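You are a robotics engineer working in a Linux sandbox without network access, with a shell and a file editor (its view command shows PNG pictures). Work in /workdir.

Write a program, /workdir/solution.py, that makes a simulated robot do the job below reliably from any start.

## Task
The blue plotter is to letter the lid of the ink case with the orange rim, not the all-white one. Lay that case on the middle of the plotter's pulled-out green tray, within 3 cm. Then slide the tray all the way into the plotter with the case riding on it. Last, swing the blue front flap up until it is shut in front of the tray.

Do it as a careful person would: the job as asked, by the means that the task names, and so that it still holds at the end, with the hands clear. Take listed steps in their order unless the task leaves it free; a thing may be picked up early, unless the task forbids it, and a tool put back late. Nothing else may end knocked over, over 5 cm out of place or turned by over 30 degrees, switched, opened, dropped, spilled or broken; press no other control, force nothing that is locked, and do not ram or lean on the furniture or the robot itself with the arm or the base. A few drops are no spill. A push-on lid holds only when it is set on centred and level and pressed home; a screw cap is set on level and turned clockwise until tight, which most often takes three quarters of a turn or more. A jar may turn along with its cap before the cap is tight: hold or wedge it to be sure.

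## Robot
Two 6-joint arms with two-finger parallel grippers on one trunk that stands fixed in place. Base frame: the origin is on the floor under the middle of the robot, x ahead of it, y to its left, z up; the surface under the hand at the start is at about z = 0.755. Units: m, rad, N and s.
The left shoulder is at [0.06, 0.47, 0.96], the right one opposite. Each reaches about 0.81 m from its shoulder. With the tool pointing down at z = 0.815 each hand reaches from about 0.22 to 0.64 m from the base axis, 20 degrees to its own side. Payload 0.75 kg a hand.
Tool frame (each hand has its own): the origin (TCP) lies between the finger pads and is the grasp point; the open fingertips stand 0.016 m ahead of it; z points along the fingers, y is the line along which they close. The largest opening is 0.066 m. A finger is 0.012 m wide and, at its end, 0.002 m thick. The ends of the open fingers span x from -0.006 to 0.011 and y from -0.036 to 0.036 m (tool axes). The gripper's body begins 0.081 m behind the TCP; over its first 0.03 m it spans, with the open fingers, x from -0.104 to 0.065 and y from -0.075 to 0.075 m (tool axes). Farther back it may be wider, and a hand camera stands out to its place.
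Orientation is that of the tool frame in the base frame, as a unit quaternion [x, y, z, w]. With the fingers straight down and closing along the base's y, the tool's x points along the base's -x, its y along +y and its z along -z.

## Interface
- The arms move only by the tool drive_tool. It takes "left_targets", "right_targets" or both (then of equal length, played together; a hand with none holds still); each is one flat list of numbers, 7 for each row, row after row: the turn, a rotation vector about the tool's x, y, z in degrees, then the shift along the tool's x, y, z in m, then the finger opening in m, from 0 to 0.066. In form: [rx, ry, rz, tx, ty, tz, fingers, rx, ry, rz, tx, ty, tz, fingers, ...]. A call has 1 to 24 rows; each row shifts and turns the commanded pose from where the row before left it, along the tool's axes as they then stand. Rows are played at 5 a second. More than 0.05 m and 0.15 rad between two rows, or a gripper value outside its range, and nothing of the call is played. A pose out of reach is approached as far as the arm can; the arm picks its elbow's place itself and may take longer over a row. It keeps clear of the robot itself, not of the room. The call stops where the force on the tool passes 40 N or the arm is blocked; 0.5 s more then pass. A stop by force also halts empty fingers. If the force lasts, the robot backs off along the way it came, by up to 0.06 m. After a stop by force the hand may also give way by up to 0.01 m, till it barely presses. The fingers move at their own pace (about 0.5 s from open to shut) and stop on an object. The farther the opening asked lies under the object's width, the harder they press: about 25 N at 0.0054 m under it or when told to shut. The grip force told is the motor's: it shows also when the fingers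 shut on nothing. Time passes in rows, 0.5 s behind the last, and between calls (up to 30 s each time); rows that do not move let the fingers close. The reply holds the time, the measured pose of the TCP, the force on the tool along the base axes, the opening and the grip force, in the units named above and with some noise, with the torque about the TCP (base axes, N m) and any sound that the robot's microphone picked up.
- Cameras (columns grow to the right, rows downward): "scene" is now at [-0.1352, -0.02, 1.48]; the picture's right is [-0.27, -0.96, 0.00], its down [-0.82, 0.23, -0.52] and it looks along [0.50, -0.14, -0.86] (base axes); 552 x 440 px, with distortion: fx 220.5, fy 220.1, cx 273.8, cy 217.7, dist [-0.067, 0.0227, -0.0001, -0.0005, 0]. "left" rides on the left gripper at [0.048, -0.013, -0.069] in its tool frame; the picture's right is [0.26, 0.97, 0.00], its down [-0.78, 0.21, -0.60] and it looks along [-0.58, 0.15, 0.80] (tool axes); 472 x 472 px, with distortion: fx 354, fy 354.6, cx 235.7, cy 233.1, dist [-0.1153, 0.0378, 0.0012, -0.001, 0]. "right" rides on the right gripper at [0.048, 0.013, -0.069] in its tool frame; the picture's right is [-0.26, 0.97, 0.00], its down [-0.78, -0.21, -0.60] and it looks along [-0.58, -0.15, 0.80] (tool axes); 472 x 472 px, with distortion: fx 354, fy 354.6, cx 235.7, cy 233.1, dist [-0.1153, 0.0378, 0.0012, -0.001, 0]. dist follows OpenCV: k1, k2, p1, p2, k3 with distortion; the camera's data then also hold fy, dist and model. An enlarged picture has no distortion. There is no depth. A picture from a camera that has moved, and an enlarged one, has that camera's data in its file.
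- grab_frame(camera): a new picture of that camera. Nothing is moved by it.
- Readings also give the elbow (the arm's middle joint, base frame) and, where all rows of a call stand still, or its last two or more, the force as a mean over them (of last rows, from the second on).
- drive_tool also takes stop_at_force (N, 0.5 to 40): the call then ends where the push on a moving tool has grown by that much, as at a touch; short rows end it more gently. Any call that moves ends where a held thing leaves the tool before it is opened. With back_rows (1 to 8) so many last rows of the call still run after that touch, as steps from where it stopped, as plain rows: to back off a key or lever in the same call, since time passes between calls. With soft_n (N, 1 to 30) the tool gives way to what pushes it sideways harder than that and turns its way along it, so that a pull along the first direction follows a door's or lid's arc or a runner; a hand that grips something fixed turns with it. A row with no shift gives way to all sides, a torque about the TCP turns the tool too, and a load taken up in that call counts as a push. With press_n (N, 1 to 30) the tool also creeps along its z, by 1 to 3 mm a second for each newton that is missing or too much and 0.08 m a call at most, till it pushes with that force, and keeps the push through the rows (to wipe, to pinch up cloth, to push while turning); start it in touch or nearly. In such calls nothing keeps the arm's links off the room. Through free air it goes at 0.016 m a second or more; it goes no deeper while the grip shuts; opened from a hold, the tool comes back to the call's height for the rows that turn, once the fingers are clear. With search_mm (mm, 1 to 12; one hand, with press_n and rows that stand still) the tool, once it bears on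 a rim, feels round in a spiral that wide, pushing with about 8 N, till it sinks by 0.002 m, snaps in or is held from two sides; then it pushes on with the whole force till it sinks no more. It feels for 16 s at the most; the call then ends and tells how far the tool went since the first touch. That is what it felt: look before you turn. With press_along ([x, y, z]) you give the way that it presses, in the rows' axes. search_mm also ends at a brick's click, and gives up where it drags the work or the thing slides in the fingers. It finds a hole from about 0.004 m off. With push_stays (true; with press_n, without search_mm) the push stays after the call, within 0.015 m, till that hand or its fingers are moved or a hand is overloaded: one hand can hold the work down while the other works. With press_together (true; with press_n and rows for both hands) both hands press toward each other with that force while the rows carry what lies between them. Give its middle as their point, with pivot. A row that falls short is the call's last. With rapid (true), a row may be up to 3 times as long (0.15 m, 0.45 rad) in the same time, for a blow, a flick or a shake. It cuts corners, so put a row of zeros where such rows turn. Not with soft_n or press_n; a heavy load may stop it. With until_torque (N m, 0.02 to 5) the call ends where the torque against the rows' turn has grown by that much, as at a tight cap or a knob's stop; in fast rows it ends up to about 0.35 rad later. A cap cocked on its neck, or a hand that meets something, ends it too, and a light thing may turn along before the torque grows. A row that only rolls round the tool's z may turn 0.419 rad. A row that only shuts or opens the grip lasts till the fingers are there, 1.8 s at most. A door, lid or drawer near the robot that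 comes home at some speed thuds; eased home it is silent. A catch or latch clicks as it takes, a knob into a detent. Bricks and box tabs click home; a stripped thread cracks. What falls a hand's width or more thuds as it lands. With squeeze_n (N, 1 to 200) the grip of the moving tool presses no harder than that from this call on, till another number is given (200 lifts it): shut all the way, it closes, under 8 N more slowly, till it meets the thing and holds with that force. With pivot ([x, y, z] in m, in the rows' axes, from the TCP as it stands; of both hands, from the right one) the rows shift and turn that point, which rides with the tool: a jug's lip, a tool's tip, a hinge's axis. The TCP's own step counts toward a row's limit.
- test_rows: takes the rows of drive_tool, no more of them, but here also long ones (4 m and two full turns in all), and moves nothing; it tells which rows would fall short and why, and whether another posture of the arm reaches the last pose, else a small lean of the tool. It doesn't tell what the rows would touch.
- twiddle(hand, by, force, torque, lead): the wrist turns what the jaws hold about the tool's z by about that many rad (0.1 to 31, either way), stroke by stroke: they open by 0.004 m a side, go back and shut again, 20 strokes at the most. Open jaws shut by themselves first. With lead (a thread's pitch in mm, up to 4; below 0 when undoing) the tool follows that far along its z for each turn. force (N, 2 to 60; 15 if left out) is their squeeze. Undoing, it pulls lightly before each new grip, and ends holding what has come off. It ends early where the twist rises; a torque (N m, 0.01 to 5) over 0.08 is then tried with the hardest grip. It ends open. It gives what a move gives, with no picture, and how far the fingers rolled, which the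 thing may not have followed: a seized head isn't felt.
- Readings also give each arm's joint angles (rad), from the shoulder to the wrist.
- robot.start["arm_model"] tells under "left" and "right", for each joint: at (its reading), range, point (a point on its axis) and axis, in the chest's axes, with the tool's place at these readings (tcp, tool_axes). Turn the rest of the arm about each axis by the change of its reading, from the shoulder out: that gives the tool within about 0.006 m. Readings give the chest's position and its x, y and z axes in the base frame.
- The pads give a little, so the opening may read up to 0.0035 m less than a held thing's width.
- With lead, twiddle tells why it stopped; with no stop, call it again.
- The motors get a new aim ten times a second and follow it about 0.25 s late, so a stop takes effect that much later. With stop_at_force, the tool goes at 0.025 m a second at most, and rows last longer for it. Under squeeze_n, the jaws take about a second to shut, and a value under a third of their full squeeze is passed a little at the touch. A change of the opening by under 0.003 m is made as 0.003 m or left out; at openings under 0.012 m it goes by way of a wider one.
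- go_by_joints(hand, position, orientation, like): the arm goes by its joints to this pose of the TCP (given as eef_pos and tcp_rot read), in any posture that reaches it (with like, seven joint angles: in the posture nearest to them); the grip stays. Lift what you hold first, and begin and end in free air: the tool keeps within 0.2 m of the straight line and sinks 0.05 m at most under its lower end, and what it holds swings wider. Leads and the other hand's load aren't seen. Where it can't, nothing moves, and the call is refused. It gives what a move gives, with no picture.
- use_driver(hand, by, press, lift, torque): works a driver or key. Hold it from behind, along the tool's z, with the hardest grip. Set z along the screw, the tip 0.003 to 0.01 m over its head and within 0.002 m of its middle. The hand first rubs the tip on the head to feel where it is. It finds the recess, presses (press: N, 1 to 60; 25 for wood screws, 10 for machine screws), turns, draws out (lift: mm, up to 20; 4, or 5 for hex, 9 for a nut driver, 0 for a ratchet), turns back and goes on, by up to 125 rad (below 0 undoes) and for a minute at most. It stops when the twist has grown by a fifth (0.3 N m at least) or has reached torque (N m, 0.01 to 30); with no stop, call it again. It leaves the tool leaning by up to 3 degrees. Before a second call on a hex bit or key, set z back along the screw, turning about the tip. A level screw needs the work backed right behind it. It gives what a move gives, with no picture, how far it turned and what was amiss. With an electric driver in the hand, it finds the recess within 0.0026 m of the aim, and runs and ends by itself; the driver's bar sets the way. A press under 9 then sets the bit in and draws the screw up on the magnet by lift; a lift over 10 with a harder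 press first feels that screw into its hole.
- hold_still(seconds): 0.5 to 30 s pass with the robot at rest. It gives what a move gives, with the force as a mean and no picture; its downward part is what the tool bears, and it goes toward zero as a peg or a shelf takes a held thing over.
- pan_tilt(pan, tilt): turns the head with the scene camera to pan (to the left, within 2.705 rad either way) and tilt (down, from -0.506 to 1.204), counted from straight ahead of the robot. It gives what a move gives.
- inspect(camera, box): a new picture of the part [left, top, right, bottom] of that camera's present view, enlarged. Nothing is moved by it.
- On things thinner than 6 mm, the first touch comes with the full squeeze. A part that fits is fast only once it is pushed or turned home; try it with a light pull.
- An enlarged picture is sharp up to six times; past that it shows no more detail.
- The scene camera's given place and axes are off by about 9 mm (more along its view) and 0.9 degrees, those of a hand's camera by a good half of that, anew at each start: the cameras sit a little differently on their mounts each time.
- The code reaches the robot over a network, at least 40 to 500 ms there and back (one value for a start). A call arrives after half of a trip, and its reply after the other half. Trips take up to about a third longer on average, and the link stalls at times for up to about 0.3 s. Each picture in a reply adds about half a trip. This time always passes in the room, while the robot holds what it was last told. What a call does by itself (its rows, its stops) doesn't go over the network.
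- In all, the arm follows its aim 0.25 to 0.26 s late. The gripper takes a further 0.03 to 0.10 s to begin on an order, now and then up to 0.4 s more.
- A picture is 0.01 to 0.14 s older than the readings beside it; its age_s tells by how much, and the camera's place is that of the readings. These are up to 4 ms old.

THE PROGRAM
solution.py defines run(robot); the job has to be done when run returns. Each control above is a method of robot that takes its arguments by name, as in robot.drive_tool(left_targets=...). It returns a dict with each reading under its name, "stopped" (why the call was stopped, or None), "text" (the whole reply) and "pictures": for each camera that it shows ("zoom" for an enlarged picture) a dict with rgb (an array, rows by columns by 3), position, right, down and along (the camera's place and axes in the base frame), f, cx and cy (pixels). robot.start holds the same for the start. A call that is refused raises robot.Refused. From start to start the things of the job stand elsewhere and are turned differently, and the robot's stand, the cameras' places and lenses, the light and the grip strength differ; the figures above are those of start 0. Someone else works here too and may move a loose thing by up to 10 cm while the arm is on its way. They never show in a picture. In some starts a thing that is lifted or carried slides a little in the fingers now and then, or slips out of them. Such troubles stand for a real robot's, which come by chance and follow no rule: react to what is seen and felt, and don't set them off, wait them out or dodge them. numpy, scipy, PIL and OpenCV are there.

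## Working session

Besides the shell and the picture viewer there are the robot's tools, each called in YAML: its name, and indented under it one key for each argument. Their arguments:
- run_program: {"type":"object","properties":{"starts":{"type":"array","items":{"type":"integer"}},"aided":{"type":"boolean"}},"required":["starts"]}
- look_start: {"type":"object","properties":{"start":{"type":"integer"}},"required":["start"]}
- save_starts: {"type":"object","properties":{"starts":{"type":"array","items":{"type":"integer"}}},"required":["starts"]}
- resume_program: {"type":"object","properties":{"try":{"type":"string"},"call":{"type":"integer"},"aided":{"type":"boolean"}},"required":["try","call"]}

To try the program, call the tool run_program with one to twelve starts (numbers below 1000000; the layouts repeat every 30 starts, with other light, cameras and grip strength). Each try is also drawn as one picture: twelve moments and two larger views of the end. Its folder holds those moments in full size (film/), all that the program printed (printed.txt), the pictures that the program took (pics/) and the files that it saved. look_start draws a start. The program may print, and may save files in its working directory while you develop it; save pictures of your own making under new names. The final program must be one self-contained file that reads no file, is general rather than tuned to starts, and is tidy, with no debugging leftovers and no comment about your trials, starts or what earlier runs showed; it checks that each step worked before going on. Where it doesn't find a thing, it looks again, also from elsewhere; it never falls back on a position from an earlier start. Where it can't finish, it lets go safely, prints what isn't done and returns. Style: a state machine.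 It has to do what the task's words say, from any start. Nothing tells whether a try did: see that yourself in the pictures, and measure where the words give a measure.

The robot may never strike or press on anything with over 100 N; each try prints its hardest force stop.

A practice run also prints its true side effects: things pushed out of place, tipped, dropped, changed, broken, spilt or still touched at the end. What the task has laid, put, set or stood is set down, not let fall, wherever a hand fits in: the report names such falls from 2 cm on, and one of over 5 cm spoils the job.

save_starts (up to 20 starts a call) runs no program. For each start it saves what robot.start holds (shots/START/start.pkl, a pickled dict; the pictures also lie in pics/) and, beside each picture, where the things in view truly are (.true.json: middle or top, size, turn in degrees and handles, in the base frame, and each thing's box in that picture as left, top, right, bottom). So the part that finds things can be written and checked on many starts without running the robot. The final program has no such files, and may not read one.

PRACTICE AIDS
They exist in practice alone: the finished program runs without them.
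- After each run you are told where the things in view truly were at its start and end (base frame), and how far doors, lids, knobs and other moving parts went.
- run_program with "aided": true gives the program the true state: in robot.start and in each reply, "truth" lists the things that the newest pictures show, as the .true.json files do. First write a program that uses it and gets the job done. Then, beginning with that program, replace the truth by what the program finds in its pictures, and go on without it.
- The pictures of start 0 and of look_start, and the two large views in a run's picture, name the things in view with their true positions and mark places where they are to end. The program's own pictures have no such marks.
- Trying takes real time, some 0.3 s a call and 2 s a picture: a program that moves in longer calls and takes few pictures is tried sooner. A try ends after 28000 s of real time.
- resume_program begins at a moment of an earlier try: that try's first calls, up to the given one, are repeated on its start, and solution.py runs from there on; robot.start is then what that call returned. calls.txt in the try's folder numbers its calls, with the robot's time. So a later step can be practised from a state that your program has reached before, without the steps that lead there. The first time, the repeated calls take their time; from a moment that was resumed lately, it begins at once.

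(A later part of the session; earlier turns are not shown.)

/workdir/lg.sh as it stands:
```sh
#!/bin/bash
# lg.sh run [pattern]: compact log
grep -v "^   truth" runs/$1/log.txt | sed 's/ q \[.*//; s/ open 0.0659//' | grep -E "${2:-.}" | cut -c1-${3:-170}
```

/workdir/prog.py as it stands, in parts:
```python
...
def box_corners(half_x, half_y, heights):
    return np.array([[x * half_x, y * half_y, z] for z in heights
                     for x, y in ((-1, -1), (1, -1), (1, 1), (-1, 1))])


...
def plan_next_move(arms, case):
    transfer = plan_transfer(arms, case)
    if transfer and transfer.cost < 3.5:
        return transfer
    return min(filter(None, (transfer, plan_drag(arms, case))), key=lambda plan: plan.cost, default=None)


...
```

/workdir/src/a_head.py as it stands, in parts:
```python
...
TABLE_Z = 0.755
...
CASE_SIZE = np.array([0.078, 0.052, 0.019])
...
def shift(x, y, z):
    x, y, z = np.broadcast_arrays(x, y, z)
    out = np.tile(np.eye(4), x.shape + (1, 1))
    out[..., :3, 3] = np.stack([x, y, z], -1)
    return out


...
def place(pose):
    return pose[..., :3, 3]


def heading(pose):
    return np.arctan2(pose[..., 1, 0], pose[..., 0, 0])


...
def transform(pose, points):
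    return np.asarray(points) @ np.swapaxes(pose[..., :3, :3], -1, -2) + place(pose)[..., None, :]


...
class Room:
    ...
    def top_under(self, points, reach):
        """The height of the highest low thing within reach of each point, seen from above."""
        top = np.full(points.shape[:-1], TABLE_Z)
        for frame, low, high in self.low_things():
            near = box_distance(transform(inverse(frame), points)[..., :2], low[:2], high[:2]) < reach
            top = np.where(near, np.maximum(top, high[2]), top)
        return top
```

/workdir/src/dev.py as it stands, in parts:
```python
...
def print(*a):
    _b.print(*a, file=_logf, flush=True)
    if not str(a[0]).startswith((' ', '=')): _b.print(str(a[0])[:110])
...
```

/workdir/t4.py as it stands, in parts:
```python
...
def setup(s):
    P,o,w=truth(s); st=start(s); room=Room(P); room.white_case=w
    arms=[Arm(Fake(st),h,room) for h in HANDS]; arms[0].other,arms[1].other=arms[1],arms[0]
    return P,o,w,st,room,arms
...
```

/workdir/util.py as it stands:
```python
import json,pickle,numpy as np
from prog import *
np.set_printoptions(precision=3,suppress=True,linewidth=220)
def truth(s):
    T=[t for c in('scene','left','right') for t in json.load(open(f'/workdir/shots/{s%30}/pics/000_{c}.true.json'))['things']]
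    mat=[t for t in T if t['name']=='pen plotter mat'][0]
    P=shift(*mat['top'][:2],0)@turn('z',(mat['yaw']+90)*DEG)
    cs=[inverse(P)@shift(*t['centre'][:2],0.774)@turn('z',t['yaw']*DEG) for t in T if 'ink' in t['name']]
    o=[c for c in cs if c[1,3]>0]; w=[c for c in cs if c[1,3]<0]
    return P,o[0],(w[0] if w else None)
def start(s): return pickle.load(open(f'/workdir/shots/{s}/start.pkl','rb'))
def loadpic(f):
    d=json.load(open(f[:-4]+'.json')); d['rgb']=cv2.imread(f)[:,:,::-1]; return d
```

run_program:
  starts: [30,34,36,37,38,39,40,42,44,45,47,48]

```text
start 30: the program ran to its end; ended at 107 s after 77 calls; force stops 0; side effects: none; picture: runs/012_start30/film.png
truly, at the start (base frame, m): shut ink case middle [0.339, 0.067, 0.764], turned 90.0 degrees; pen plotter mat top [0.48, -0.085, 0.787], turned -90.0 degrees; pen plotter bed middle [0.477, -0.085, 0.784], slid to 0.135 (shut 0.0, open 0.135); pen plotter flap middle [0.483, -0.085, 0.774], turned to 90.0 degrees (shut 0.0, open 90.0); pen plotter start button middle [0.557, -0.257, 0.895], slid to -0.0 (shut 0.0, open 0.003); shut ink case middle [0.29, -0.27, 0.764], turned 180.0 degrees; pen plotter power button middle [0.557, -0.307, 0.895], slid to -0.0 (shut 0.0, open 0.003); pen plotter middle [0.615, -0.085, 0.839], turned -90.0 degrees
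truly, at the end (base frame, m): shut ink case middle [0.612, -0.083, 0.796], turned 15.0 degrees; pen plotter mat top [0.615, -0.085, 0.787], turned -90.0 degrees; pen plotter bed middle [0.612, -0.085, 0.784], slid to 0.0 (shut 0.0, open 0.135); pen plotter flap middle [0.531, -0.085, 0.816], turned to -0.0 degrees (shut 0.0, open 90.0); shut ink case middle [0.29, -0.27, 0.764], turned 180.0 degrees; pen plotter power button middle [0.557, -0.307, 0.895], slid to -0.0 (shut 0.0, open 0.003); pen plotter start button middle [0.557, -0.257, 0.895], slid to -0.0 (shut 0.0, open 0.003)
truly, parts that move: pen plotter bed slides from 0 (shut) to 135 (open) mm: 135 at the start, -0 to 135 on the way, 0 at the end; pen plotter flap turns from 0 (shut) to 90 (open) degrees: 90 at the start, -0 to 90 on the way, -0 at the end; pen plotter start button slides from 0 (shut) to 3 (open) mm: -0 at the start, -0 to -0 on the way, -0 at the end; pen plotter power button slides from 0 (shut) to 3 (open) mm: -0 at the start, -0 to -0 on the way, -0 at the end; credenza top right drawer slides from 0 (shut) to 315 (open) mm: 0 at the start, 0 to 0 on the way, 0 at the end; credenza top left drawer slides from 0 (shut) to 315 (open) mm: 0 at the start, 0 to 0 on the way, 0 at the end; pen plotter carriage slides from -170 (shut) to 170 (open) mm: 150 at the start, 150 to 150 on the way, 150 at the end; pen plotter pen holder slides from -40 (shut) to 40 (open) mm: -0 at the start, -0 to -0 on the way, -0 at the end
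Done.

start 34: the program ran to its end; ended at 137 s after 78 calls; force stops 0; side effects: none; picture: runs/012_start34/film.png
truly, at the start (base frame, m): shut ink case middle [0.342, 0.289, 0.764], turned -1.0 degrees; pen plotter mat top [0.53, 0.065, 0.787], turned -90.0 degrees; pen plotter bed middle [0.527, 0.065, 0.784], slid to 0.135 (shut 0.0, open 0.135); pen plotter flap middle [0.533, 0.065, 0.774], turned to 90.0 degrees (shut 0.0, open 90.0); shut ink case middle [0.332, -0.12, 0.764], turned -180.0 degrees; pen plotter start button middle [0.607, -0.107, 0.895], slid to -0.0 (shut 0.0, open 0.003); pen plotter power button middle [0.607, -0.157, 0.895], slid to -0.0 (shut 0.0, open 0.003); pen plotter middle [0.665, 0.065, 0.839], turned -90.0 degrees; credenza top right drawer middle [0.503, 0.066, 0.621], slid to 0.0 (shut 0.0, open 0.315); jar lid middle [0.755, 0.405, 0.934], turned -180.0 degrees
truly, at the end (base frame, m): shut ink case middle [0.661, 0.061, 0.796], turned 165.0 degrees; pen plotter mat top [0.665, 0.065, 0.787], turned -90.0 degrees; pen plotter bed middle [0.662, 0.065, 0.784], slid to 0.0 (shut 0.0, open 0.135); pen plotter flap middle [0.581, 0.065, 0.816], turned to -0.0 degrees (shut 0.0, open 90.0); shut ink case middle [0.332, -0.12, 0.764], turned -180.0 degrees
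truly, parts that move: pen plotter bed slides from 0 (shut) to 135 (open) mm: 135 at the start, -0 to 135 on the way, 0 at the end; pen plotter flap turns from 0 (shut) to 90 (open) degrees: 90 at the start, -0 to 90 on the way, -0 at the end; pen plotter start button slides from 0 (shut) to 3 (open) mm: -0 at the start, -0 to -0 on the way, -0 at the end; pen plotter power button slides from 0 (shut) to 3 (open) mm: -0 at the start, -0 to -0 on the way, -0 at the end; credenza top right drawer slides from 0 (shut) to 315 (open) mm: 0 at the start, 0 to 0 on the way, 0 at the end; pen plotter pen slides from 0 (shut) to 6 (open) mm: -0 at the start, -0 to -0 on the way, -0 at the end; credenza top left drawer slides from 0 (shut) to 315 (open) mm: 0 at the start, 0 to 0 on the way, 0 at the end; credenza middle right drawer slides from 0 (shut) to 315 (open) mm: 0 at the start, 0 to 0 on the way, 0 at the end
Done.

start 36: the program ran to its end; ended at 159 s after 118 calls; force stops 0; side effects: none; picture: runs/012_start36/film.png
truly, at the start (base frame, m): shut ink case middle [0.602, 0.163, 0.764], turned 134.0 degrees; pen plotter mat top [0.562, -0.117, 0.787], turned -135.0 degrees; pen plotter bed middle [0.56, -0.115, 0.784], slid to 0.135 (shut 0.0, open 0.135); pen plotter flap middle [0.564, -0.119, 0.774], turned to 90.0 degrees (shut 0.0, open 90.0); pen plotter power button middle [0.46, -0.328, 0.895], slid to -0.0 (shut 0.0, open 0.003); pen plotter start button middle [0.495, -0.293, 0.895], slid to -0.0 (shut 0.0, open 0.003); pen plotter middle [0.658, -0.212, 0.839], turned -135.0 degrees; shut ink case middle [0.321, -0.137, 0.764], turned 135.0 degrees; pen plotter plug middle [0.839, -0.274, 0.838], turned -135.0 degrees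; credenza top right drawer middle [0.544, -0.097, 0.621], slid to 0.0 (shut 0.0, open 0.315)
truly, at the end (base frame, m): shut ink case middle [0.659, -0.209, 0.796], turned -1.0 degrees; pen plotter bed middle [0.656, -0.21, 0.784], slid to 0.0 (shut 0.0, open 0.135); pen plotter flap middle [0.598, -0.153, 0.816], turned to -0.0 degrees (shut 0.0, open 90.0); pen plotter power button middle [0.46, -0.328, 0.895], slid to -0.0 (shut 0.0, open 0.003); pen plotter start button middle [0.495, -0.293, 0.895], slid to -0.0 (shut 0.0, open 0.003); shut ink case middle [0.321, -0.137, 0.764], turned 135.0 degrees; pen plotter carriage middle [0.552, -0.318, 0.839], slid to 0.15 (shut -0.17, open 0.17)
truly, parts that move: pen plotter bed slides from 0 (shut) to 135 (open) mm: 135 at the start, -0 to 135 on the way, 0 at the end; pen plotter flap turns from 0 (shut) to 90 (open) degrees: 90 at the start, -0 to 90 on the way, -0 at the end; pen plotter power button slides from 0 (shut) to 3 (open) mm: -0 at the start, -0 to -0 on the way, -0 at the end; pen plotter start button slides from 0 (shut) to 3 (open) mm: -0 at the start, -0 to -0 on the way, -0 at the end; credenza top right drawer slides from 0 (shut) to 315 (open) mm: 0 at the start, 0 to 0 on the way, 0 at the end; credenza top left drawer slides from 0 (shut) to 315 (open) mm: 0 at the start, 0 to 0 on the way, 0 at the end; credenza middle left drawer slides from 0 (shut) to 315 (open) mm: 0 at the start, 0 to 0 on the way, 0 at the end; credenza middle right drawer slides from 0 (shut) to 315 (open) mm: 0 at the start, 0 to 0 on the way, 0 at the end
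Done.

start 37: the program ran to its end; ended at 102 s after 78 calls; force stops 0; side effects: none; picture: runs/012_start37/film.png
truly, at the start (base frame, m): shut ink case middle [0.404, 0.264, 0.764], turned -90.0 degrees; pen plotter mat top [0.53, 0.065, 0.787], turned -90.0 degrees; pen plotter bed middle [0.527, 0.065, 0.784], slid to 0.135 (shut 0.0, open 0.135); pen plotter flap middle [0.533, 0.065, 0.774], turned to 90.0 degrees (shut 0.0, open 90.0); shut ink case middle [0.317, -0.12, 0.764], turned -180.0 degrees; pen plotter start button middle [0.607, -0.107, 0.895], slid to -0.0 (shut 0.0, open 0.003); pen plotter power button middle [0.607, -0.157, 0.895], slid to -0.0 (shut 0.0, open 0.003); pen plotter middle [0.665, 0.065, 0.839], turned -90.0 degrees; pen plotter pen middle [0.665, -0.085, 0.81], slid to -0.0 (shut 0.0, open 0.006)
truly, at the end (base frame, m): shut ink case middle [0.659, 0.065, 0.796], turned -15.0 degrees; pen plotter mat top [0.665, 0.065, 0.787], turned -90.0 degrees; pen plotter bed middle [0.662, 0.065, 0.784], slid to 0.0 (shut 0.0, open 0.135); pen plotter flap middle [0.581, 0.065, 0.816], turned to -0.0 degrees (shut 0.0, open 90.0); shut ink case middle [0.317, -0.12, 0.764], turned -180.0 degrees
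truly, parts that move: pen plotter bed slides from 0 (shut) to 135 (open) mm: 135 at the start, -0 to 135 on the way, 0 at the end; pen plotter flap turns from 0 (shut) to 90 (open) degrees: 90 at the start, -0 to 90 on the way, -0 at the end; pen plotter start button slides from 0 (shut) to 3 (open) mm: -0 at the start, -0 to -0 on the way, -0 at the end; pen plotter power button slides from 0 (shut) to 3 (open) mm: -0 at the start, -0 to -0 on the way, -0 at the end; pen plotter pen slides from 0 (shut) to 6 (open) mm: -0 at the start, -0 to -0 on the way, -0 at the end; credenza top right drawer slides from 0 (shut) to 315 (open) mm: 0 at the start, 0 to 0 on the way, 0 at the end; credenza top left drawer slides from 0 (shut) to 315 (open) mm: 0 at the start, 0 to 0 on the way, 0 at the end; credenza middle right drawer slides from 0 (shut) to 315 (open) mm: 0 at the start, 0 to 0 on the way, 0 at the end
Done.

start 38: the program ran to its end; ended at 104 s after 82 calls; force stops 0; side effects: none; picture: runs/012_start38/film.png
truly, at the start (base frame, m): shut ink case middle [0.36, 0.071, 0.764], turned 180.0 degrees; pen plotter mat top [0.48, -0.085, 0.787], turned -90.0 degrees; pen plotter bed middle [0.477, -0.085, 0.784], slid to 0.135 (shut 0.0, open 0.135); pen plotter flap middle [0.483, -0.085, 0.774], turned to 90.0 degrees (shut 0.0, open 90.0); pen plotter start button middle [0.557, -0.257, 0.895], slid to -0.0 (shut 0.0, open 0.003); pen plotter power button middle [0.557, -0.307, 0.895], slid to -0.0 (shut 0.0, open 0.003); shut ink case middle [0.36, -0.329, 0.764], turned 180.0 degrees; pen plotter middle [0.615, -0.085, 0.839], turned -90.0 degrees
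truly, at the end (base frame, m): shut ink case middle [0.611, -0.099, 0.796], turned 176.0 degrees; pen plotter mat top [0.615, -0.085, 0.787], turned -90.0 degrees; pen plotter bed middle [0.612, -0.085, 0.784], slid to 0.0 (shut 0.0, open 0.135); pen plotter flap middle [0.531, -0.085, 0.816], turned to -0.0 degrees (shut 0.0, open 90.0); shut ink case middle [0.36, -0.329, 0.764], turned 180.0 degrees; pen plotter power button middle [0.557, -0.307, 0.895], slid to -0.0 (shut 0.0, open 0.003)
truly, parts that move: pen plotter bed slides from 0 (shut) to 135 (open) mm: 135 at the start, -0 to 135 on the way, 0 at the end; pen plotter flap turns from 0 (shut) to 90 (open) degrees: 90 at the start, -0 to 90 on the way, -0 at the end; pen plotter start button slides from 0 (shut) to 3 (open) mm: -0 at the start, -0 to -0 on the way, -0 at the end; pen plotter power button slides from 0 (shut) to 3 (open) mm: -0 at the start, -0 to -0 on the way, -0 at the end; credenza top right drawer slides from 0 (shut) to 315 (open) mm: 0 at the start, 0 to 0 on the way, 0 at the end; credenza top left drawer slides from 0 (shut) to 315 (open) mm: 0 at the start, 0 to 0 on the way, 0 at the end; pen plotter pen slides from 0 (shut) to 6 (open) mm: -0 at the start, -0 to -0 on the way, -0 at the end; pen plotter pen holder slides from -40 (shut) to 40 (open) mm: 0 at the start, 0 to 0 on the way, -0 at the end
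Done.

start 39: the program ran to its end; ended at 136 s after 106 calls; force stops 0; side effects: none; picture: runs/012_start39/film.png
truly, at the start (base frame, m): shut ink case middle [0.589, 0.197, 0.764], turned -45.0 degrees; pen plotter mat top [0.562, -0.117, 0.787], turned -135.0 degrees; pen plotter bed middle [0.56, -0.115, 0.784], slid to 0.135 (shut 0.0, open 0.135); pen plotter flap middle [0.564, -0.119, 0.774], turned to 90.0 degrees (shut 0.0, open 90.0); pen plotter start button middle [0.495, -0.293, 0.895], slid to -0.0 (shut 0.0, open 0.003); pen plotter power button middle [0.46, -0.328, 0.895], slid to -0.0 (shut 0.0, open 0.003); shut ink case middle [0.299, -0.115, 0.764], turned 135.0 degrees; pen plotter middle [0.658, -0.212, 0.839], turned -135.0 degrees; credenza top right drawer middle [0.544, -0.097, 0.621], slid to 0.0 (shut 0.0, open 0.315)
truly, at the end (base frame, m): shut ink case middle [0.66, -0.21, 0.796], turned -15.0 degrees; pen plotter mat top [0.658, -0.212, 0.787], turned -135.0 degrees; pen plotter bed middle [0.656, -0.21, 0.784], slid to 0.0 (shut 0.0, open 0.135); pen plotter flap middle [0.598, -0.153, 0.816], turned to -0.0 degrees (shut 0.0, open 90.0); pen plotter power button middle [0.46, -0.328, 0.895], slid to -0.0 (shut 0.0, open 0.003); pen plotter start button middle [0.495, -0.293, 0.895], slid to -0.0 (shut 0.0, open 0.003); pen plotter carriage middle [0.552, -0.318, 0.839], slid to 0.15 (shut -0.17, open 0.17); shut ink case middle [0.299, -0.115, 0.764], turned 135.0 degrees; pen plotter pen holder middle [0.552, -0.318, 0.815], slid to -0.0 (shut -0.04, open 0.04)
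truly, parts that move: pen plotter bed slides from 0 (shut) to 135 (open) mm: 135 at the start, -0 to 135 on the way, 0 at the end; pen plotter flap turns from 0 (shut) to 90 (open) degrees: 90 at the start, -0 to 90 on the way, -0 at the end; pen plotter start button slides from 0 (shut) to 3 (open) mm: -0 at the start, -0 to -0 on the way, -0 at the end; pen plotter power button slides from 0 (shut) to 3 (open) mm: -0 at the start, -0 to -0 on the way, -0 at the end; credenza top right drawer slides from 0 (shut) to 315 (open) mm: 0 at the start, 0 to 0 on the way, 0 at the end; pen plotter carriage slides from -170 (shut) to 170 (open) mm: 150 at the start, 150 to 150 on the way, 150 at the end; pen plotter pen holder slides from -40 (shut) to 40 (open) mm: 0 at the start, 0 to 0 on the way, -0 at the end; pen plotter pen slides from 0 (shut) to 6 (open) mm: -0 at the start, -0 to -0 on the way, -0 at the end
Done.

start 40: the program ran to its end; ended at 111 s after 86 calls; force stops 0; side effects: none; picture: runs/012_start40/film.png
truly, at the start (base frame, m): shut ink case middle [0.619, -0.354, 0.764], turned 44.0 degrees; pen plotter mat top [0.633, -0.612, 0.787], turned -135.0 degrees; pen plotter bed middle [0.631, -0.61, 0.784], slid to 0.135 (shut 0.0, open 0.135); pen plotter flap middle [0.635, -0.614, 0.774], turned to 90.0 degrees (shut 0.0, open 90.0); shut ink case middle [0.375, -0.699, 0.764], turned 135.0 degrees
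truly, at the end (base frame, m): pen plotter bed middle [0.726, -0.705, 0.784], slid to 0.0 (shut 0.0, open 0.135); pen plotter flap middle [0.669, -0.648, 0.816], turned to -0.0 degrees (shut 0.0, open 90.0); shut ink case middle [0.375, -0.699, 0.764], turned 135.0 degrees
truly, parts that move: pen plotter bed slides from 0 (shut) to 135 (open) mm: 135 at the start, 0 to 135 on the way, 0 at the end; pen plotter flap turns from 0 (shut) to 90 (open) degrees: 90 at the start, -0 to 90 on the way, -0 at the end; pen plotter start button slides from 0 (shut) to 3 (open) mm: -0 at the start, -0 to -0 on the way, -0 at the end; pen plotter power button slides from 0 (shut) to 3 (open) mm: -0 at the start, -0 to -0 on the way, -0 at the end; credenza top right drawer slides from 0 (shut) to 315 (open) mm: 0 at the start, 0 to 0 on the way, 0 at the end; credenza middle right drawer slides from 0 (shut) to 315 (open) mm: 0 at the start, 0 to 0 on the way, 0 at the end; credenza top left drawer slides from 0 (shut) to 315 (open) mm: 0 at the start, 0 to 0 on the way, 0 at the end; pen plotter carriage slides from -170 (shut) to 170 (open) mm: 150 at the start, 150 to 150 on the way, 150 at the end
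Done.

start 42: the program ran to its end; ended at 123 s after 92 calls; force stops 0; side effects: none; picture: runs/012_start42/film.png
truly, at the start (base frame, m): shut ink case middle [0.425, 0.169, 0.764], turned 2.0 degrees; pen plotter mat top [0.53, -0.035, 0.787], turned -90.0 degrees; pen plotter bed middle [0.527, -0.035, 0.784], slid to 0.135 (shut 0.0, open 0.135); pen plotter flap middle [0.533, -0.035, 0.774], turned to 90.0 degrees (shut 0.0, open 90.0); shut ink case middle [0.45, -0.22, 0.764], turned 180.0 degrees; pen plotter start button middle [0.607, -0.207, 0.895], slid to -0.0 (shut 0.0, open 0.003); pen plotter power button middle [0.607, -0.257, 0.895], slid to -0.0 (shut 0.0, open 0.003); pen plotter middle [0.665, -0.035, 0.839], turned -90.0 degrees
truly, at the end (base frame, m): shut ink case middle [0.659, -0.041, 0.796], turned -28.0 degrees; pen plotter mat top [0.665, -0.035, 0.787], turned -90.0 degrees; pen plotter bed middle [0.662, -0.035, 0.784], slid to 0.0 (shut 0.0, open 0.135); pen plotter flap middle [0.581, -0.035, 0.816], turned to -0.0 degrees (shut 0.0, open 90.0); shut ink case middle [0.45, -0.22, 0.764], turned 180.0 degrees
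truly, parts that move: pen plotter bed slides from 0 (shut) to 135 (open) mm: 135 at the start, -0 to 135 on the way, 0 at the end; pen plotter flap turns from 0 (shut) to 90 (open) degrees: 90 at the start, -0 to 90 on the way, -0 at the end; pen plotter start button slides from 0 (shut) to 3 (open) mm: -0 at the start, -0 to -0 on the way, -0 at the end; pen plotter power button slides from 0 (shut) to 3 (open) mm: -0 at the start, -0 to -0 on the way, -0 at the end; credenza top right drawer slides from 0 (shut) to 315 (open) mm: 0 at the start, 0 to 0 on the way, 0 at the end; pen plotter pen holder slides from -40 (shut) to 40 (open) mm: 0 at the start, -0.1 to 0 on the way, -0.1 at the end; pen plotter pen slides from 0 (shut) to 6 (open) mm: -0 at the start, -0 to -0 on the way, -0 at the end; credenza top left drawer slides from 0 (shut) to 315 (open) mm: 0 at the start, 0 to 0 on the way, 0 at the end
APPROACH: the case is not where it was
Done.

start 44: the program ran to its end; ended at 107 s after 92 calls; force stops 0; side effects: none; picture: runs/012_start44/film.png
truly, at the start (base frame, m): shut ink case middle [0.392, 0.23, 0.764], turned -180.0 degrees; pen plotter mat top [0.48, 0.015, 0.787], turned -90.0 degrees; pen plotter bed middle [0.477, 0.015, 0.784], slid to 0.135 (shut 0.0, open 0.135); pen plotter flap middle [0.483, 0.015, 0.774], turned to 90.0 degrees (shut 0.0, open 90.0); pen plotter start button middle [0.557, -0.157, 0.895], slid to -0.0 (shut 0.0, open 0.003); shut ink case middle [0.392, -0.17, 0.764], turned -180.0 degrees; pen plotter power button middle [0.557, -0.207, 0.895], slid to -0.0 (shut 0.0, open 0.003); pen plotter middle [0.615, 0.015, 0.839], turned -90.0 degrees; credenza top right drawer middle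 [0.453, 0.016, 0.621], slid to 0.0 (shut 0.0, open 0.315)
truly, at the end (base frame, m): shut ink case middle [0.612, 0.017, 0.796], turned 165.0 degrees; pen plotter bed middle [0.612, 0.015, 0.784], slid to 0.0 (shut 0.0, open 0.135); pen plotter flap middle [0.531, 0.015, 0.816], turned to -0.0 degrees (shut 0.0, open 90.0); shut ink case middle [0.392, -0.17, 0.764], turned -180.0 degrees; pen plotter power button middle [0.557, -0.207, 0.895], slid to -0.0 (shut 0.0, open 0.003)
truly, parts that move: pen plotter bed slides from 0 (shut) to 135 (open) mm: 135 at the start, -0 to 135 on the way, 0 at the end; pen plotter flap turns from 0 (shut) to 90 (open) degrees: 90 at the start, -0 to 90 on the way, -0 at the end; pen plotter start button slides from 0 (shut) to 3 (open) mm: -0 at the start, -0 to -0 on the way, -0 at the end; pen plotter power button slides from 0 (shut) to 3 (open) mm: -0 at the start, -0 to -0 on the way, -0 at the end; credenza top right drawer slides from 0 (shut) to 315 (open) mm: 0 at the start, 0 to 0 on the way, 0 at the end; credenza top left drawer slides from 0 (shut) to 315 (open) mm: 0 at the start, 0 to 0 on the way, 0 at the end; pen plotter carriage slides from -170 (shut) to 170 (open) mm: 150 at the start, 150 to 150 on the way, 150 at the end; pen plotter pen holder slides from -40 (shut) to 40 (open) mm: -0 at the start, -0 to -0 on the way, 0 at the end
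Done.

start 45: the program ran to its end; ended at 123 s after 77 calls; force stops 0; side effects: none; picture: runs/012_start45/film.png
truly, at the start (base frame, m): shut ink case middle [0.305, 0.193, 0.764], turned 2.0 degrees; pen plotter mat top [0.43, -0.035, 0.787], turned -90.0 degrees; pen plotter bed middle [0.427, -0.035, 0.784], slid to 0.135 (shut 0.0, open 0.135); pen plotter flap middle [0.433, -0.035, 0.774], turned to 90.0 degrees (shut 0.0, open 90.0); pen plotter start button middle [0.507, -0.207, 0.895], slid to -0.0 (shut 0.0, open 0.003); pen plotter power button middle [0.507, -0.257, 0.895], slid to -0.0 (shut 0.0, open 0.003); shut ink case middle [0.239, -0.22, 0.764], turned 180.0 degrees; pen plotter middle [0.565, -0.035, 0.839], turned -90.0 degrees; jar lid middle [0.655, 0.305, 0.934], turned 180.0 degrees; jar lid middle [0.585, 0.41, 0.919], turned 180.0 degrees; wired paper posy middle [0.655, 0.305, 0.874], turned -60.0 degrees; wired paper posy middle [0.585, 0.41, 0.861], turned -60.0 degrees; wired paper posy middle [0.655, 0.305, 0.841], turned -100.0 degrees; wired paper posy middle [0.585, 0.41, 0.832], turned -100.0 degrees; flower jar middle [0.655, 0.305, 0.837], turned 180.0 degrees; flower jar middle [0.585, 0.41, 0.83], turned 180.0 degrees
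truly, at the end (base frame, m): shut ink case middle [0.563, -0.031, 0.796], turned -14.0 degrees; pen plotter bed middle [0.562, -0.035, 0.784], slid to 0.0 (shut 0.0, open 0.135); pen plotter flap middle [0.481, -0.035, 0.816], turned to -0.0 degrees (shut 0.0, open 90.0); shut ink case middle [0.239, -0.22, 0.764], turned 180.0 degrees; pen plotter power button middle [0.507, -0.257, 0.895], slid to -0.0 (shut 0.0, open 0.003); pen plotter start button middle [0.507, -0.207, 0.895], slid to -0.0 (shut 0.0, open 0.003); jar lid middle [0.585, 0.41, 0.919], turned 180.0 degrees
truly, parts that move: pen plotter bed slides from 0 (shut) to 135 (open) mm: 135 at the start, -0 to 135 on the way, 0 at the end; pen plotter flap turns from 0 (shut) to 90 (open) degrees: 90 at the start, -0 to 90 on the way, -0 at the end; pen plotter start button slides from 0 (shut) to 3 (open) mm: -0 at the start, -0 to -0 on the way, -0 at the end; pen plotter power button slides from 0 (shut) to 3 (open) mm: -0 at the start, -0 to -0 on the way, -0 at the end; pen plotter carriage slides from -170 (shut) to 170 (open) mm: 150 at the start, 150 to 150 on the way, 150 at the end; pen plotter pen holder slides from -40 (shut) to 40 (open) mm: -0 at the start, -0 to -0 on the way, 0 at the end; pen plotter pen slides from 0 (shut) to 6 (open) mm: -0 at the start, -0 to -0 on the way, -0 at the end
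Done.

start 47: the program ran to its end; ended at 157 s after 112 calls; force stops 1, the hardest at 40 N; side effects: none; picture: runs/012_start47/film.png
truly, at the start (base frame, m): shut ink case middle [0.356, 0.61, 0.764], turned 136.0 degrees; pen plotter mat top [0.612, 0.562, 0.787], turned -45.0 degrees; pen plotter bed middle [0.61, 0.56, 0.784], slid to 0.135 (shut 0.0, open 0.135); pen plotter flap middle [0.614, 0.564, 0.774], turned to 90.0 degrees (shut 0.0, open 90.0); shut ink case middle [0.599, 0.288, 0.764], turned -135.0 degrees
truly, at the end (base frame, m): shut ink case middle [0.708, 0.659, 0.796], turned -147.0 degrees; pen plotter mat top [0.707, 0.658, 0.787], turned -45.0 degrees; pen plotter bed middle [0.705, 0.656, 0.784], slid to 0.0 (shut 0.0, open 0.135); pen plotter flap middle [0.648, 0.598, 0.816], turned to -0.0 degrees (shut 0.0, open 90.0)
truly, parts that move: pen plotter bed slides from 0 (shut) to 135 (open) mm: 135 at the start, -0 to 135 on the way, 0 at the end; pen plotter flap turns from 0 (shut) to 90 (open) degrees: 90 at the start, -0 to 90 on the way, -0 at the end; credenza top right drawer slides from 0 (shut) to 315 (open) mm: 0 at the start, 0 to 0 on the way, 0 at the end; credenza top left drawer slides from 0 (shut) to 315 (open) mm: 0 at the start, 0 to 0 on the way, 0 at the end; pen plotter pen holder slides from -40 (shut) to 40 (open) mm: -0 at the start, -0 to -0 on the way, -0 at the end; pen plotter pen slides from 0 (shut) to 6 (open) mm: -0 at the start, -0 to -0 on the way, -0 at the end; pen plotter carriage slides from -170 (shut) to 170 (open) mm: 150 at the start, 150 to 150 on the way, 150 at the end; credenza middle right drawer slides from 0 (shut) to 315 (open) mm: 0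 at the start, 0 to 0 on the way, 0 at the end
GRASP: the case is not where it was
Done.

start 48: the program ran to its end; ended at 176 s after 117 calls; force stops 1, the hardest at 40 N; side effects: none; picture: runs/012_start48/film.png
truly, at the start (base frame, m): shut ink case middle [0.272, 0.085, 0.764], turned 91.0 degrees; pen plotter mat top [0.48, -0.085, 0.787], turned -90.0 degrees; pen plotter bed middle [0.477, -0.085, 0.784], slid to 0.135 (shut 0.0, open 0.135); pen plotter flap middle [0.483, -0.085, 0.774], turned to 90.0 degrees (shut 0.0, open 90.0); pen plotter start button middle [0.557, -0.257, 0.895], slid to -0.0 (shut 0.0, open 0.003); pen plotter power button middle [0.557, -0.307, 0.895], slid to -0.0 (shut 0.0, open 0.003); shut ink case middle [0.36, -0.311, 0.764], turned 180.0 degrees; pen plotter middle [0.615, -0.085, 0.839], turned -90.0 degrees
truly, at the end (base frame, m): shut ink case middle [0.61, -0.082, 0.796], turned 33.0 degrees; pen plotter mat top [0.615, -0.085, 0.787], turned -90.0 degrees; pen plotter bed middle [0.612, -0.085, 0.784], slid to 0.0 (shut 0.0, open 0.135); pen plotter flap middle [0.531, -0.085, 0.816], turned to -0.0 degrees (shut 0.0, open 90.0); shut ink case middle [0.36, -0.311, 0.764], turned 180.0 degrees; pen plotter power button middle [0.557, -0.307, 0.895], slid to -0.0 (shut 0.0, open 0.003); pen plotter start button middle [0.557, -0.257, 0.895], slid to -0.0 (shut 0.0, open 0.003)
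truly, parts that move: pen plotter bed slides from 0 (shut) to 135 (open) mm: 135 at the start, -0 to 135 on the way, 0 at the end; pen plotter flap turns from 0 (shut) to 90 (open) degrees: 90 at the start, -0 to 90 on the way, -0 at the end; pen plotter start button slides from 0 (shut) to 3 (open) mm: -0 at the start, -0 to -0 on the way, -0 at the end; pen plotter power button slides from 0 (shut) to 3 (open) mm: -0 at the start, -0 to -0 on the way, -0 at the end; credenza top right drawer slides from 0 (shut) to 315 (open) mm: 0 at the start, 0 to 0 on the way, 0 at the end; credenza top left drawer slides from 0 (shut) to 315 (open) mm: 0 at the start, 0 to 0 on the way, 0 at the end; pen plotter carriage slides from -170 (shut) to 170 (open) mm: 150 at the start, 150 to 150 on the way, 150 at the end; pen plotter pen holder slides from -40 (shut) to 40 (open) mm: -0 at the start, -0 to -0 on the way, -0 at the end
SHUT_FLAP: the flap did not click shut
Done.
```

```bash
cd /workdir && cat > t8.py <<'EOF'
from t4 import *
rng=np.random.default_rng(int(sys.argv[1]))
def valid(room,o):
    c=transform(o,box_corners(*CASE_SIZE[:2]/2,[0.0]))
    pts=np.linspace(c,np.roll(c,-1,0),5).reshape(-1,3)
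    if o[0,3]<-0.22 or pts[:,0].max()>0.04: return False
    return (room.top_under(pts,0.002)==TABLE_Z).all()
def chain(arms,o):
    out=[]
    for k in range(5):
        pl=plan_next_move(arms,o)
        if pl is None: return out+['NONE'],False
        if isinstance(pl,Drag):
            out.append('%s-drag%.1f'%(pl.arm.hand[0],pl.cost)); o=o@shift(*place(pl.stroke[2]-pl.stroke[1]))
        else:
            out.append('%s%.1f'%(pl.arm.hand[0],pl.cost))
            if pl.goal[2,3]>0.79: return out,True
            o=pl.goal
        arms=[pl.arm,pl.arm.other]
    return out+['LOOP'],False
if __name__=='__main__':
  bad=tot=0
  for s in (map(int,sys.argv[3:]) if len(sys.argv)>3 else range(30)):
    P,o,w,st,room,arms=setup(s); n=0; res=[]
    while n<int(sys.argv[2]):
        a=rng.uniform(0,2*np.pi); r=rng.uniform(0.05,0.1)
        m=shift(r*np.cos(a),r*np.sin(a),0)@o
        if not valid(room,m): continue
        n+=1; tot+=1
        out,ok=chain(arms,m)
        if not ok: bad+=1; res.append('(%.3f %.3f %.0f) %s'%(m[0,3],m[1,3],np.degrees(heading(m)),out))
    print(s,'orig (%.3f %.3f %.0f)'%(o[0,3],o[1,3],np.degrees(heading(o))),'bad',len(res),*res[:4],flush=True)
  print(bad,tot)
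EOF
timeout 560 python3 t8.py 1 10
```

```text
0 orig (-0.141 0.152 90) bad 0
1 orig (-0.188 0.298 178) bad 0
2 orig (-0.120 0.185 -180) bad 0
3 orig (-0.178 0.186 88) bad 0
4 orig (-0.188 0.224 -1) bad 0
5 orig (-0.187 0.216 180) bad 0
6 orig (-0.170 0.226 178) bad 0
7 orig (-0.126 0.199 -90) bad 0
8 orig (-0.120 0.156 180) bad 0
9 orig (-0.203 0.241 1) bad 0
10 orig (-0.192 0.173 89) bad 0
11 orig (-0.158 0.156 92) bad 0
12 orig (-0.105 0.204 2) bad 0
13 orig (-0.180 0.238 178) bad 0
14 orig (-0.088 0.215 180) bad 0
15 orig (-0.125 0.228 2) bad 0
16 orig (-0.080 0.185 179) bad 0
17 orig (-0.147 0.215 91) bad 0
18 orig (-0.208 0.170 91) bad 0
19 orig (-0.205 0.215 180) bad 0
20 orig (-0.120 0.170 180) bad 0
21 orig (-0.092 0.215 -180) bad 0
22 orig (-0.167 0.202 -89) bad 0
23 orig (-0.108 0.160 -89) bad 4 (-0.163 0.243 -89) ['NONE'] (-0.142 0.239 -89) ['NONE'] (-0.141 0.217 -89) ['NONE'] (-0.128 0.226 -89) ['NONE']
24 orig (-0.120 0.195 180) bad 3 (-0.084 0.279 180) ['NONE'] (-0.070 0.257 180) ['NONE'] (-0.132 0.278 180) ['NONE']
25 orig (-0.147 0.220 92) bad 3 (-0.087 0.299 92) ['NONE'] (-0.156 0.314 92) ['NONE'] (-0.217 0.281 92) ['NONE']
26 orig (-0.127 0.190 92) bad 0
27 orig (-0.158 0.247 1) bad 0
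28 orig (-0.120 0.160 180) bad 0
29 orig (-0.120 0.160 180) bad 0
10 300
```

```bash
cd /workdir && for s in 47 48; do echo "------ $s"; ./lg.sh 012_start$s "." 330 | grep -B7 -A7 "STOP" | cut -c1-150; ./lg.sh 012_start$s "STOP" 400; done; echo; ./lg.sh 012_start40 | sed -n '/== check_case/,/== push/p' | grep find_; ./lg.sh 012_start38 | sed -n '/== carry/,/== push/p' | cut -c1-140
```

```text
------ 47
  #75 t106.7 l follow n1 free tool (-0.1099 0.0011 0.8028) err [-1.6  1.1 -0.9] F [4.6 0.7 4.7] open 0.0000
  #76 t107.6 l follow n1 free tool (-0.1097 0.0009 0.8026) err [-1.4  0.9 -1.1] F [-11.    3.    4.9] open 0.0000
  #77 t108.4 l follow n1 free tool (-0.1074 -0.0024 0.8060) err [ 0.9 -2.4  2.3] F [ 1.6 -0.3 -8.6] open 0.0000
  #79 t114.7 l follow n25 cont tool (0.0350 -0.0018 0.8006) err [-3.7 -1.8 -3.1] F [-18.   -3.5   6.3] open 0.0000
  #80 t115.6 l follow n1 cont tool (0.0353 -0.0041 0.8004) err [-6.4 -4.1 -3.3] F [-21.7  -6.3   5.6] open 0.0000
  #81 t116.4 l follow n1 cont tool (0.0356 -0.0071 0.8002) err [-9.1 -7.1 -3.5] F [-24.5  -7.5   8. ] open 0.0000
  #82 t117.2 l follow n1 cont tool (0.0357 -0.0083 0.7957) err [-12.   -8.3  -8. ] F [-28.6 -10.4  10.8] open 0.0000
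   STOP stopped in row 1 (left hand): the force on the tool passed its limit at 40 N (the readings are from after the stop); the commanded pose is now
  #83 t118.3 l follow n1 cont tool (0.0350 -0.0120 0.7966) err [-15.7 -12.   -7.1] F [ 3.5 -0.8  0.2] open 0.0000
  pressed True tip [ 0.0472 -0.0122  0.7877] F [ 3.5 -0.8  0.2] clicked False
  #84 t120.8 l follow n9 cont tool (-0.0806 0.0022 0.8439) err [1.7 2.2 5.2] F [13.4 -0.8 -7.9] open 0.0000
  #84 correct by [11.8  0.   0. ] mm [ 0.  0. -0.] deg -> place_err [ 50.  -13.3   1.1] turn_err [ 0.5  4.7 -3.4] mount [ -1.4  -1.1 -11.1] n5
== shut_flap  (call 84, t 120.8)
  #85 t122.2 l follow n4 free tool (-0.0909 -0.0766 0.8228) err [1.4 3.4 4.1] F [-14.    6.1   4.3] open 0.0000
== feel_table  (call 85, t 122.2)
   STOP stopped in row 1 (left hand): the force on the tool passed its limit at 40 N (the readings are from after the stop); the commanded pose is now the measured one
------ 48
  #72 t112.0 r follow n1 cont tool (0.0325 0.0824 0.8546) err [-0.6  2.4 -0. ] F [-15.4 -21.5   1.8] open 0.0000
  #73 t113.0 r follow n1 cont tool (0.0350 0.0799 0.8542) err [-1.1 -0.1 -0.4] F [-5.2 -6.6  3. ] open 0.0000
  #74 t114.1 r follow n1 cont tool (0.0388 0.0822 0.8550) err [-0.3  2.2  0.4] F [-16.3 -21.7   2.7] open 0.0000
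  #75 t115.2 r follow n1 cont tool (0.0407 0.0823 0.8562) err [-1.4  2.3  1.6] F [-14.4 -19.5   2.1] open 0.0000
  #76 t116.4 r follow n1 cont tool (0.0437 0.0811 0.8533) err [-1.3  1.1 -1.3] F [-15.8 -20.4   3.3] open 0.0000
  #77 t117.5 r follow n1 cont tool (0.0442 0.0818 0.8527) err [-3.8  1.8 -1.9] F [-18.5 -23.7   2.4] open 0.0000
  #78 t118.5 r follow n1 cont tool (0.0443 0.0830 0.8521) err [-6.8  3.  -2.5] F [-16.5 -15.3   5.1] open 0.0000
   STOP stopped in row 1 (right hand): the force on the tool passed its limit at 40 N (the readings are from after the stop); the commanded pose is no
  #79 t119.9 r follow n1 cont tool (0.0442 0.0860 0.8511) err [-9.9  6.  -3.5] F [1.2 2.4 0.5] open 0.0000
  pressed True tip [0.0564 0.086  0.8422] F [1.2 2.4 0.5] clicked False
  #80 t122.4 r follow n8 cont tool (-0.0728 0.0788 0.8620) err [-0.5 -1.2  3.3] F [ 9.7 18.3 -7.2] open 0.0000
SHUT_FLAP: the flap did not click shut
== back_off  (call 80, t 122.4)
  #81 t124.3 r follow n5 cont tool (-0.1253 0.0760 0.9111) err [ 0.8 -2.5  3.8] F [ 7.5 18.3 -4.4] open 0.0000
== shut_flap  (call 81, t 124.3)
   STOP stopped in row 1 (right hand): the force on the tool passed its limit at 40 N (the readings are from after the stop); the commanded pose is now the measured one

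  find_orange_case -> (-0.0050 0.0001 0.8061) h17.0 s1.7 [0.3s]
== carry  (call 20, t 23.1)
  #21 t24.4 r follow n3 free tool (-0.1282 0.1511 0.7806) err [ -1.9  -3.2 -13.3] F [ 9.4 26.4 -9.6] open 0.0509
== check_hold  (call 21, t 24.4)
  find_orange_case -> (-0.1280 0.1505 0.7782) h3.2 s3.1 [0.1s]
  in hand vs plan [ 0.7036  0.2353 -1.0925  1.9623 -0.091  -0.0602]
  #23 t25.9 r follow n3 free tool (-0.1259 0.1538 0.8082) err [-0.3 -0.7 -4.5] F [ 7.6 29.3 -6.9] open 0.0509
  #24 t29.5 r follow n15 free tool (-0.0020 0.0002 0.8239) err [-1.5  0.1  1.3] F [1.5 4.9 4.8] open 0.0509
== check_hold  (call 24, t 29.5)
  find_orange_case -> (-0.0014 0.0001 0.8207) h0.3 s0.7 [0.1s]
  in hand vs plan [ 0.6908  0.2187 -1.0844  1.9686 -0.0652 -0.0153]
== set_down  (call 25, t 29.5)
  #26 t30.9 r follow n2 cont tool (-0.0019 -0.0020 0.8101) err [-1.4 -2.1 -2.5] F [ -8.5 -12.9   3.7] open 0.0509
  #27 t31.7 r follow n1 cont tool (-0.0022 -0.0025 0.8080) err [-1.6 -2.6 -1.6] F [ -9.1 -11.1   3.8] open 0.0509
  #28 t32.5 r follow n1 cont tool (-0.0015 -0.0017 0.8074) err [-1.  -1.8  0.8] F [-10.7 -15.2   5.6] open 0.0509
  pressed True tip [ 0.0078 -0.0013  0.7955] F [-10.7 -15.2   5.6] clicked False
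  #30 t35.9 r follow n7 cont tool (-0.0676 0.0004 0.8701) err [0.1 2.9 4.4] F [10.8 15.5 -5.8]
== check_case  (call 30, t 35.9)
== survey  (call 30, t 35.9)
  #31 t38.2 r follow n8 free tool (-0.0954 0.0261 0.9810) err [-0.9 -2.  -1.4] F [-16.9 -23.1  -8. ]
  fit_tray -> ok [0.1s]
  #32 correct by [-0.5 -2.   7.9] mm [-1.   0.6  0.9] deg -> place_err [13.4  5.   1.1] turn_err [-2.8  4.3 -1.7] mount [ 4.3 -2.4  3.8] n5
  find_orange_case -> (-0.0017 -0.0142 0.8038) h-4.2 s1.3 [0.3s]
== push_tray  (call 32, t 38.2)
```

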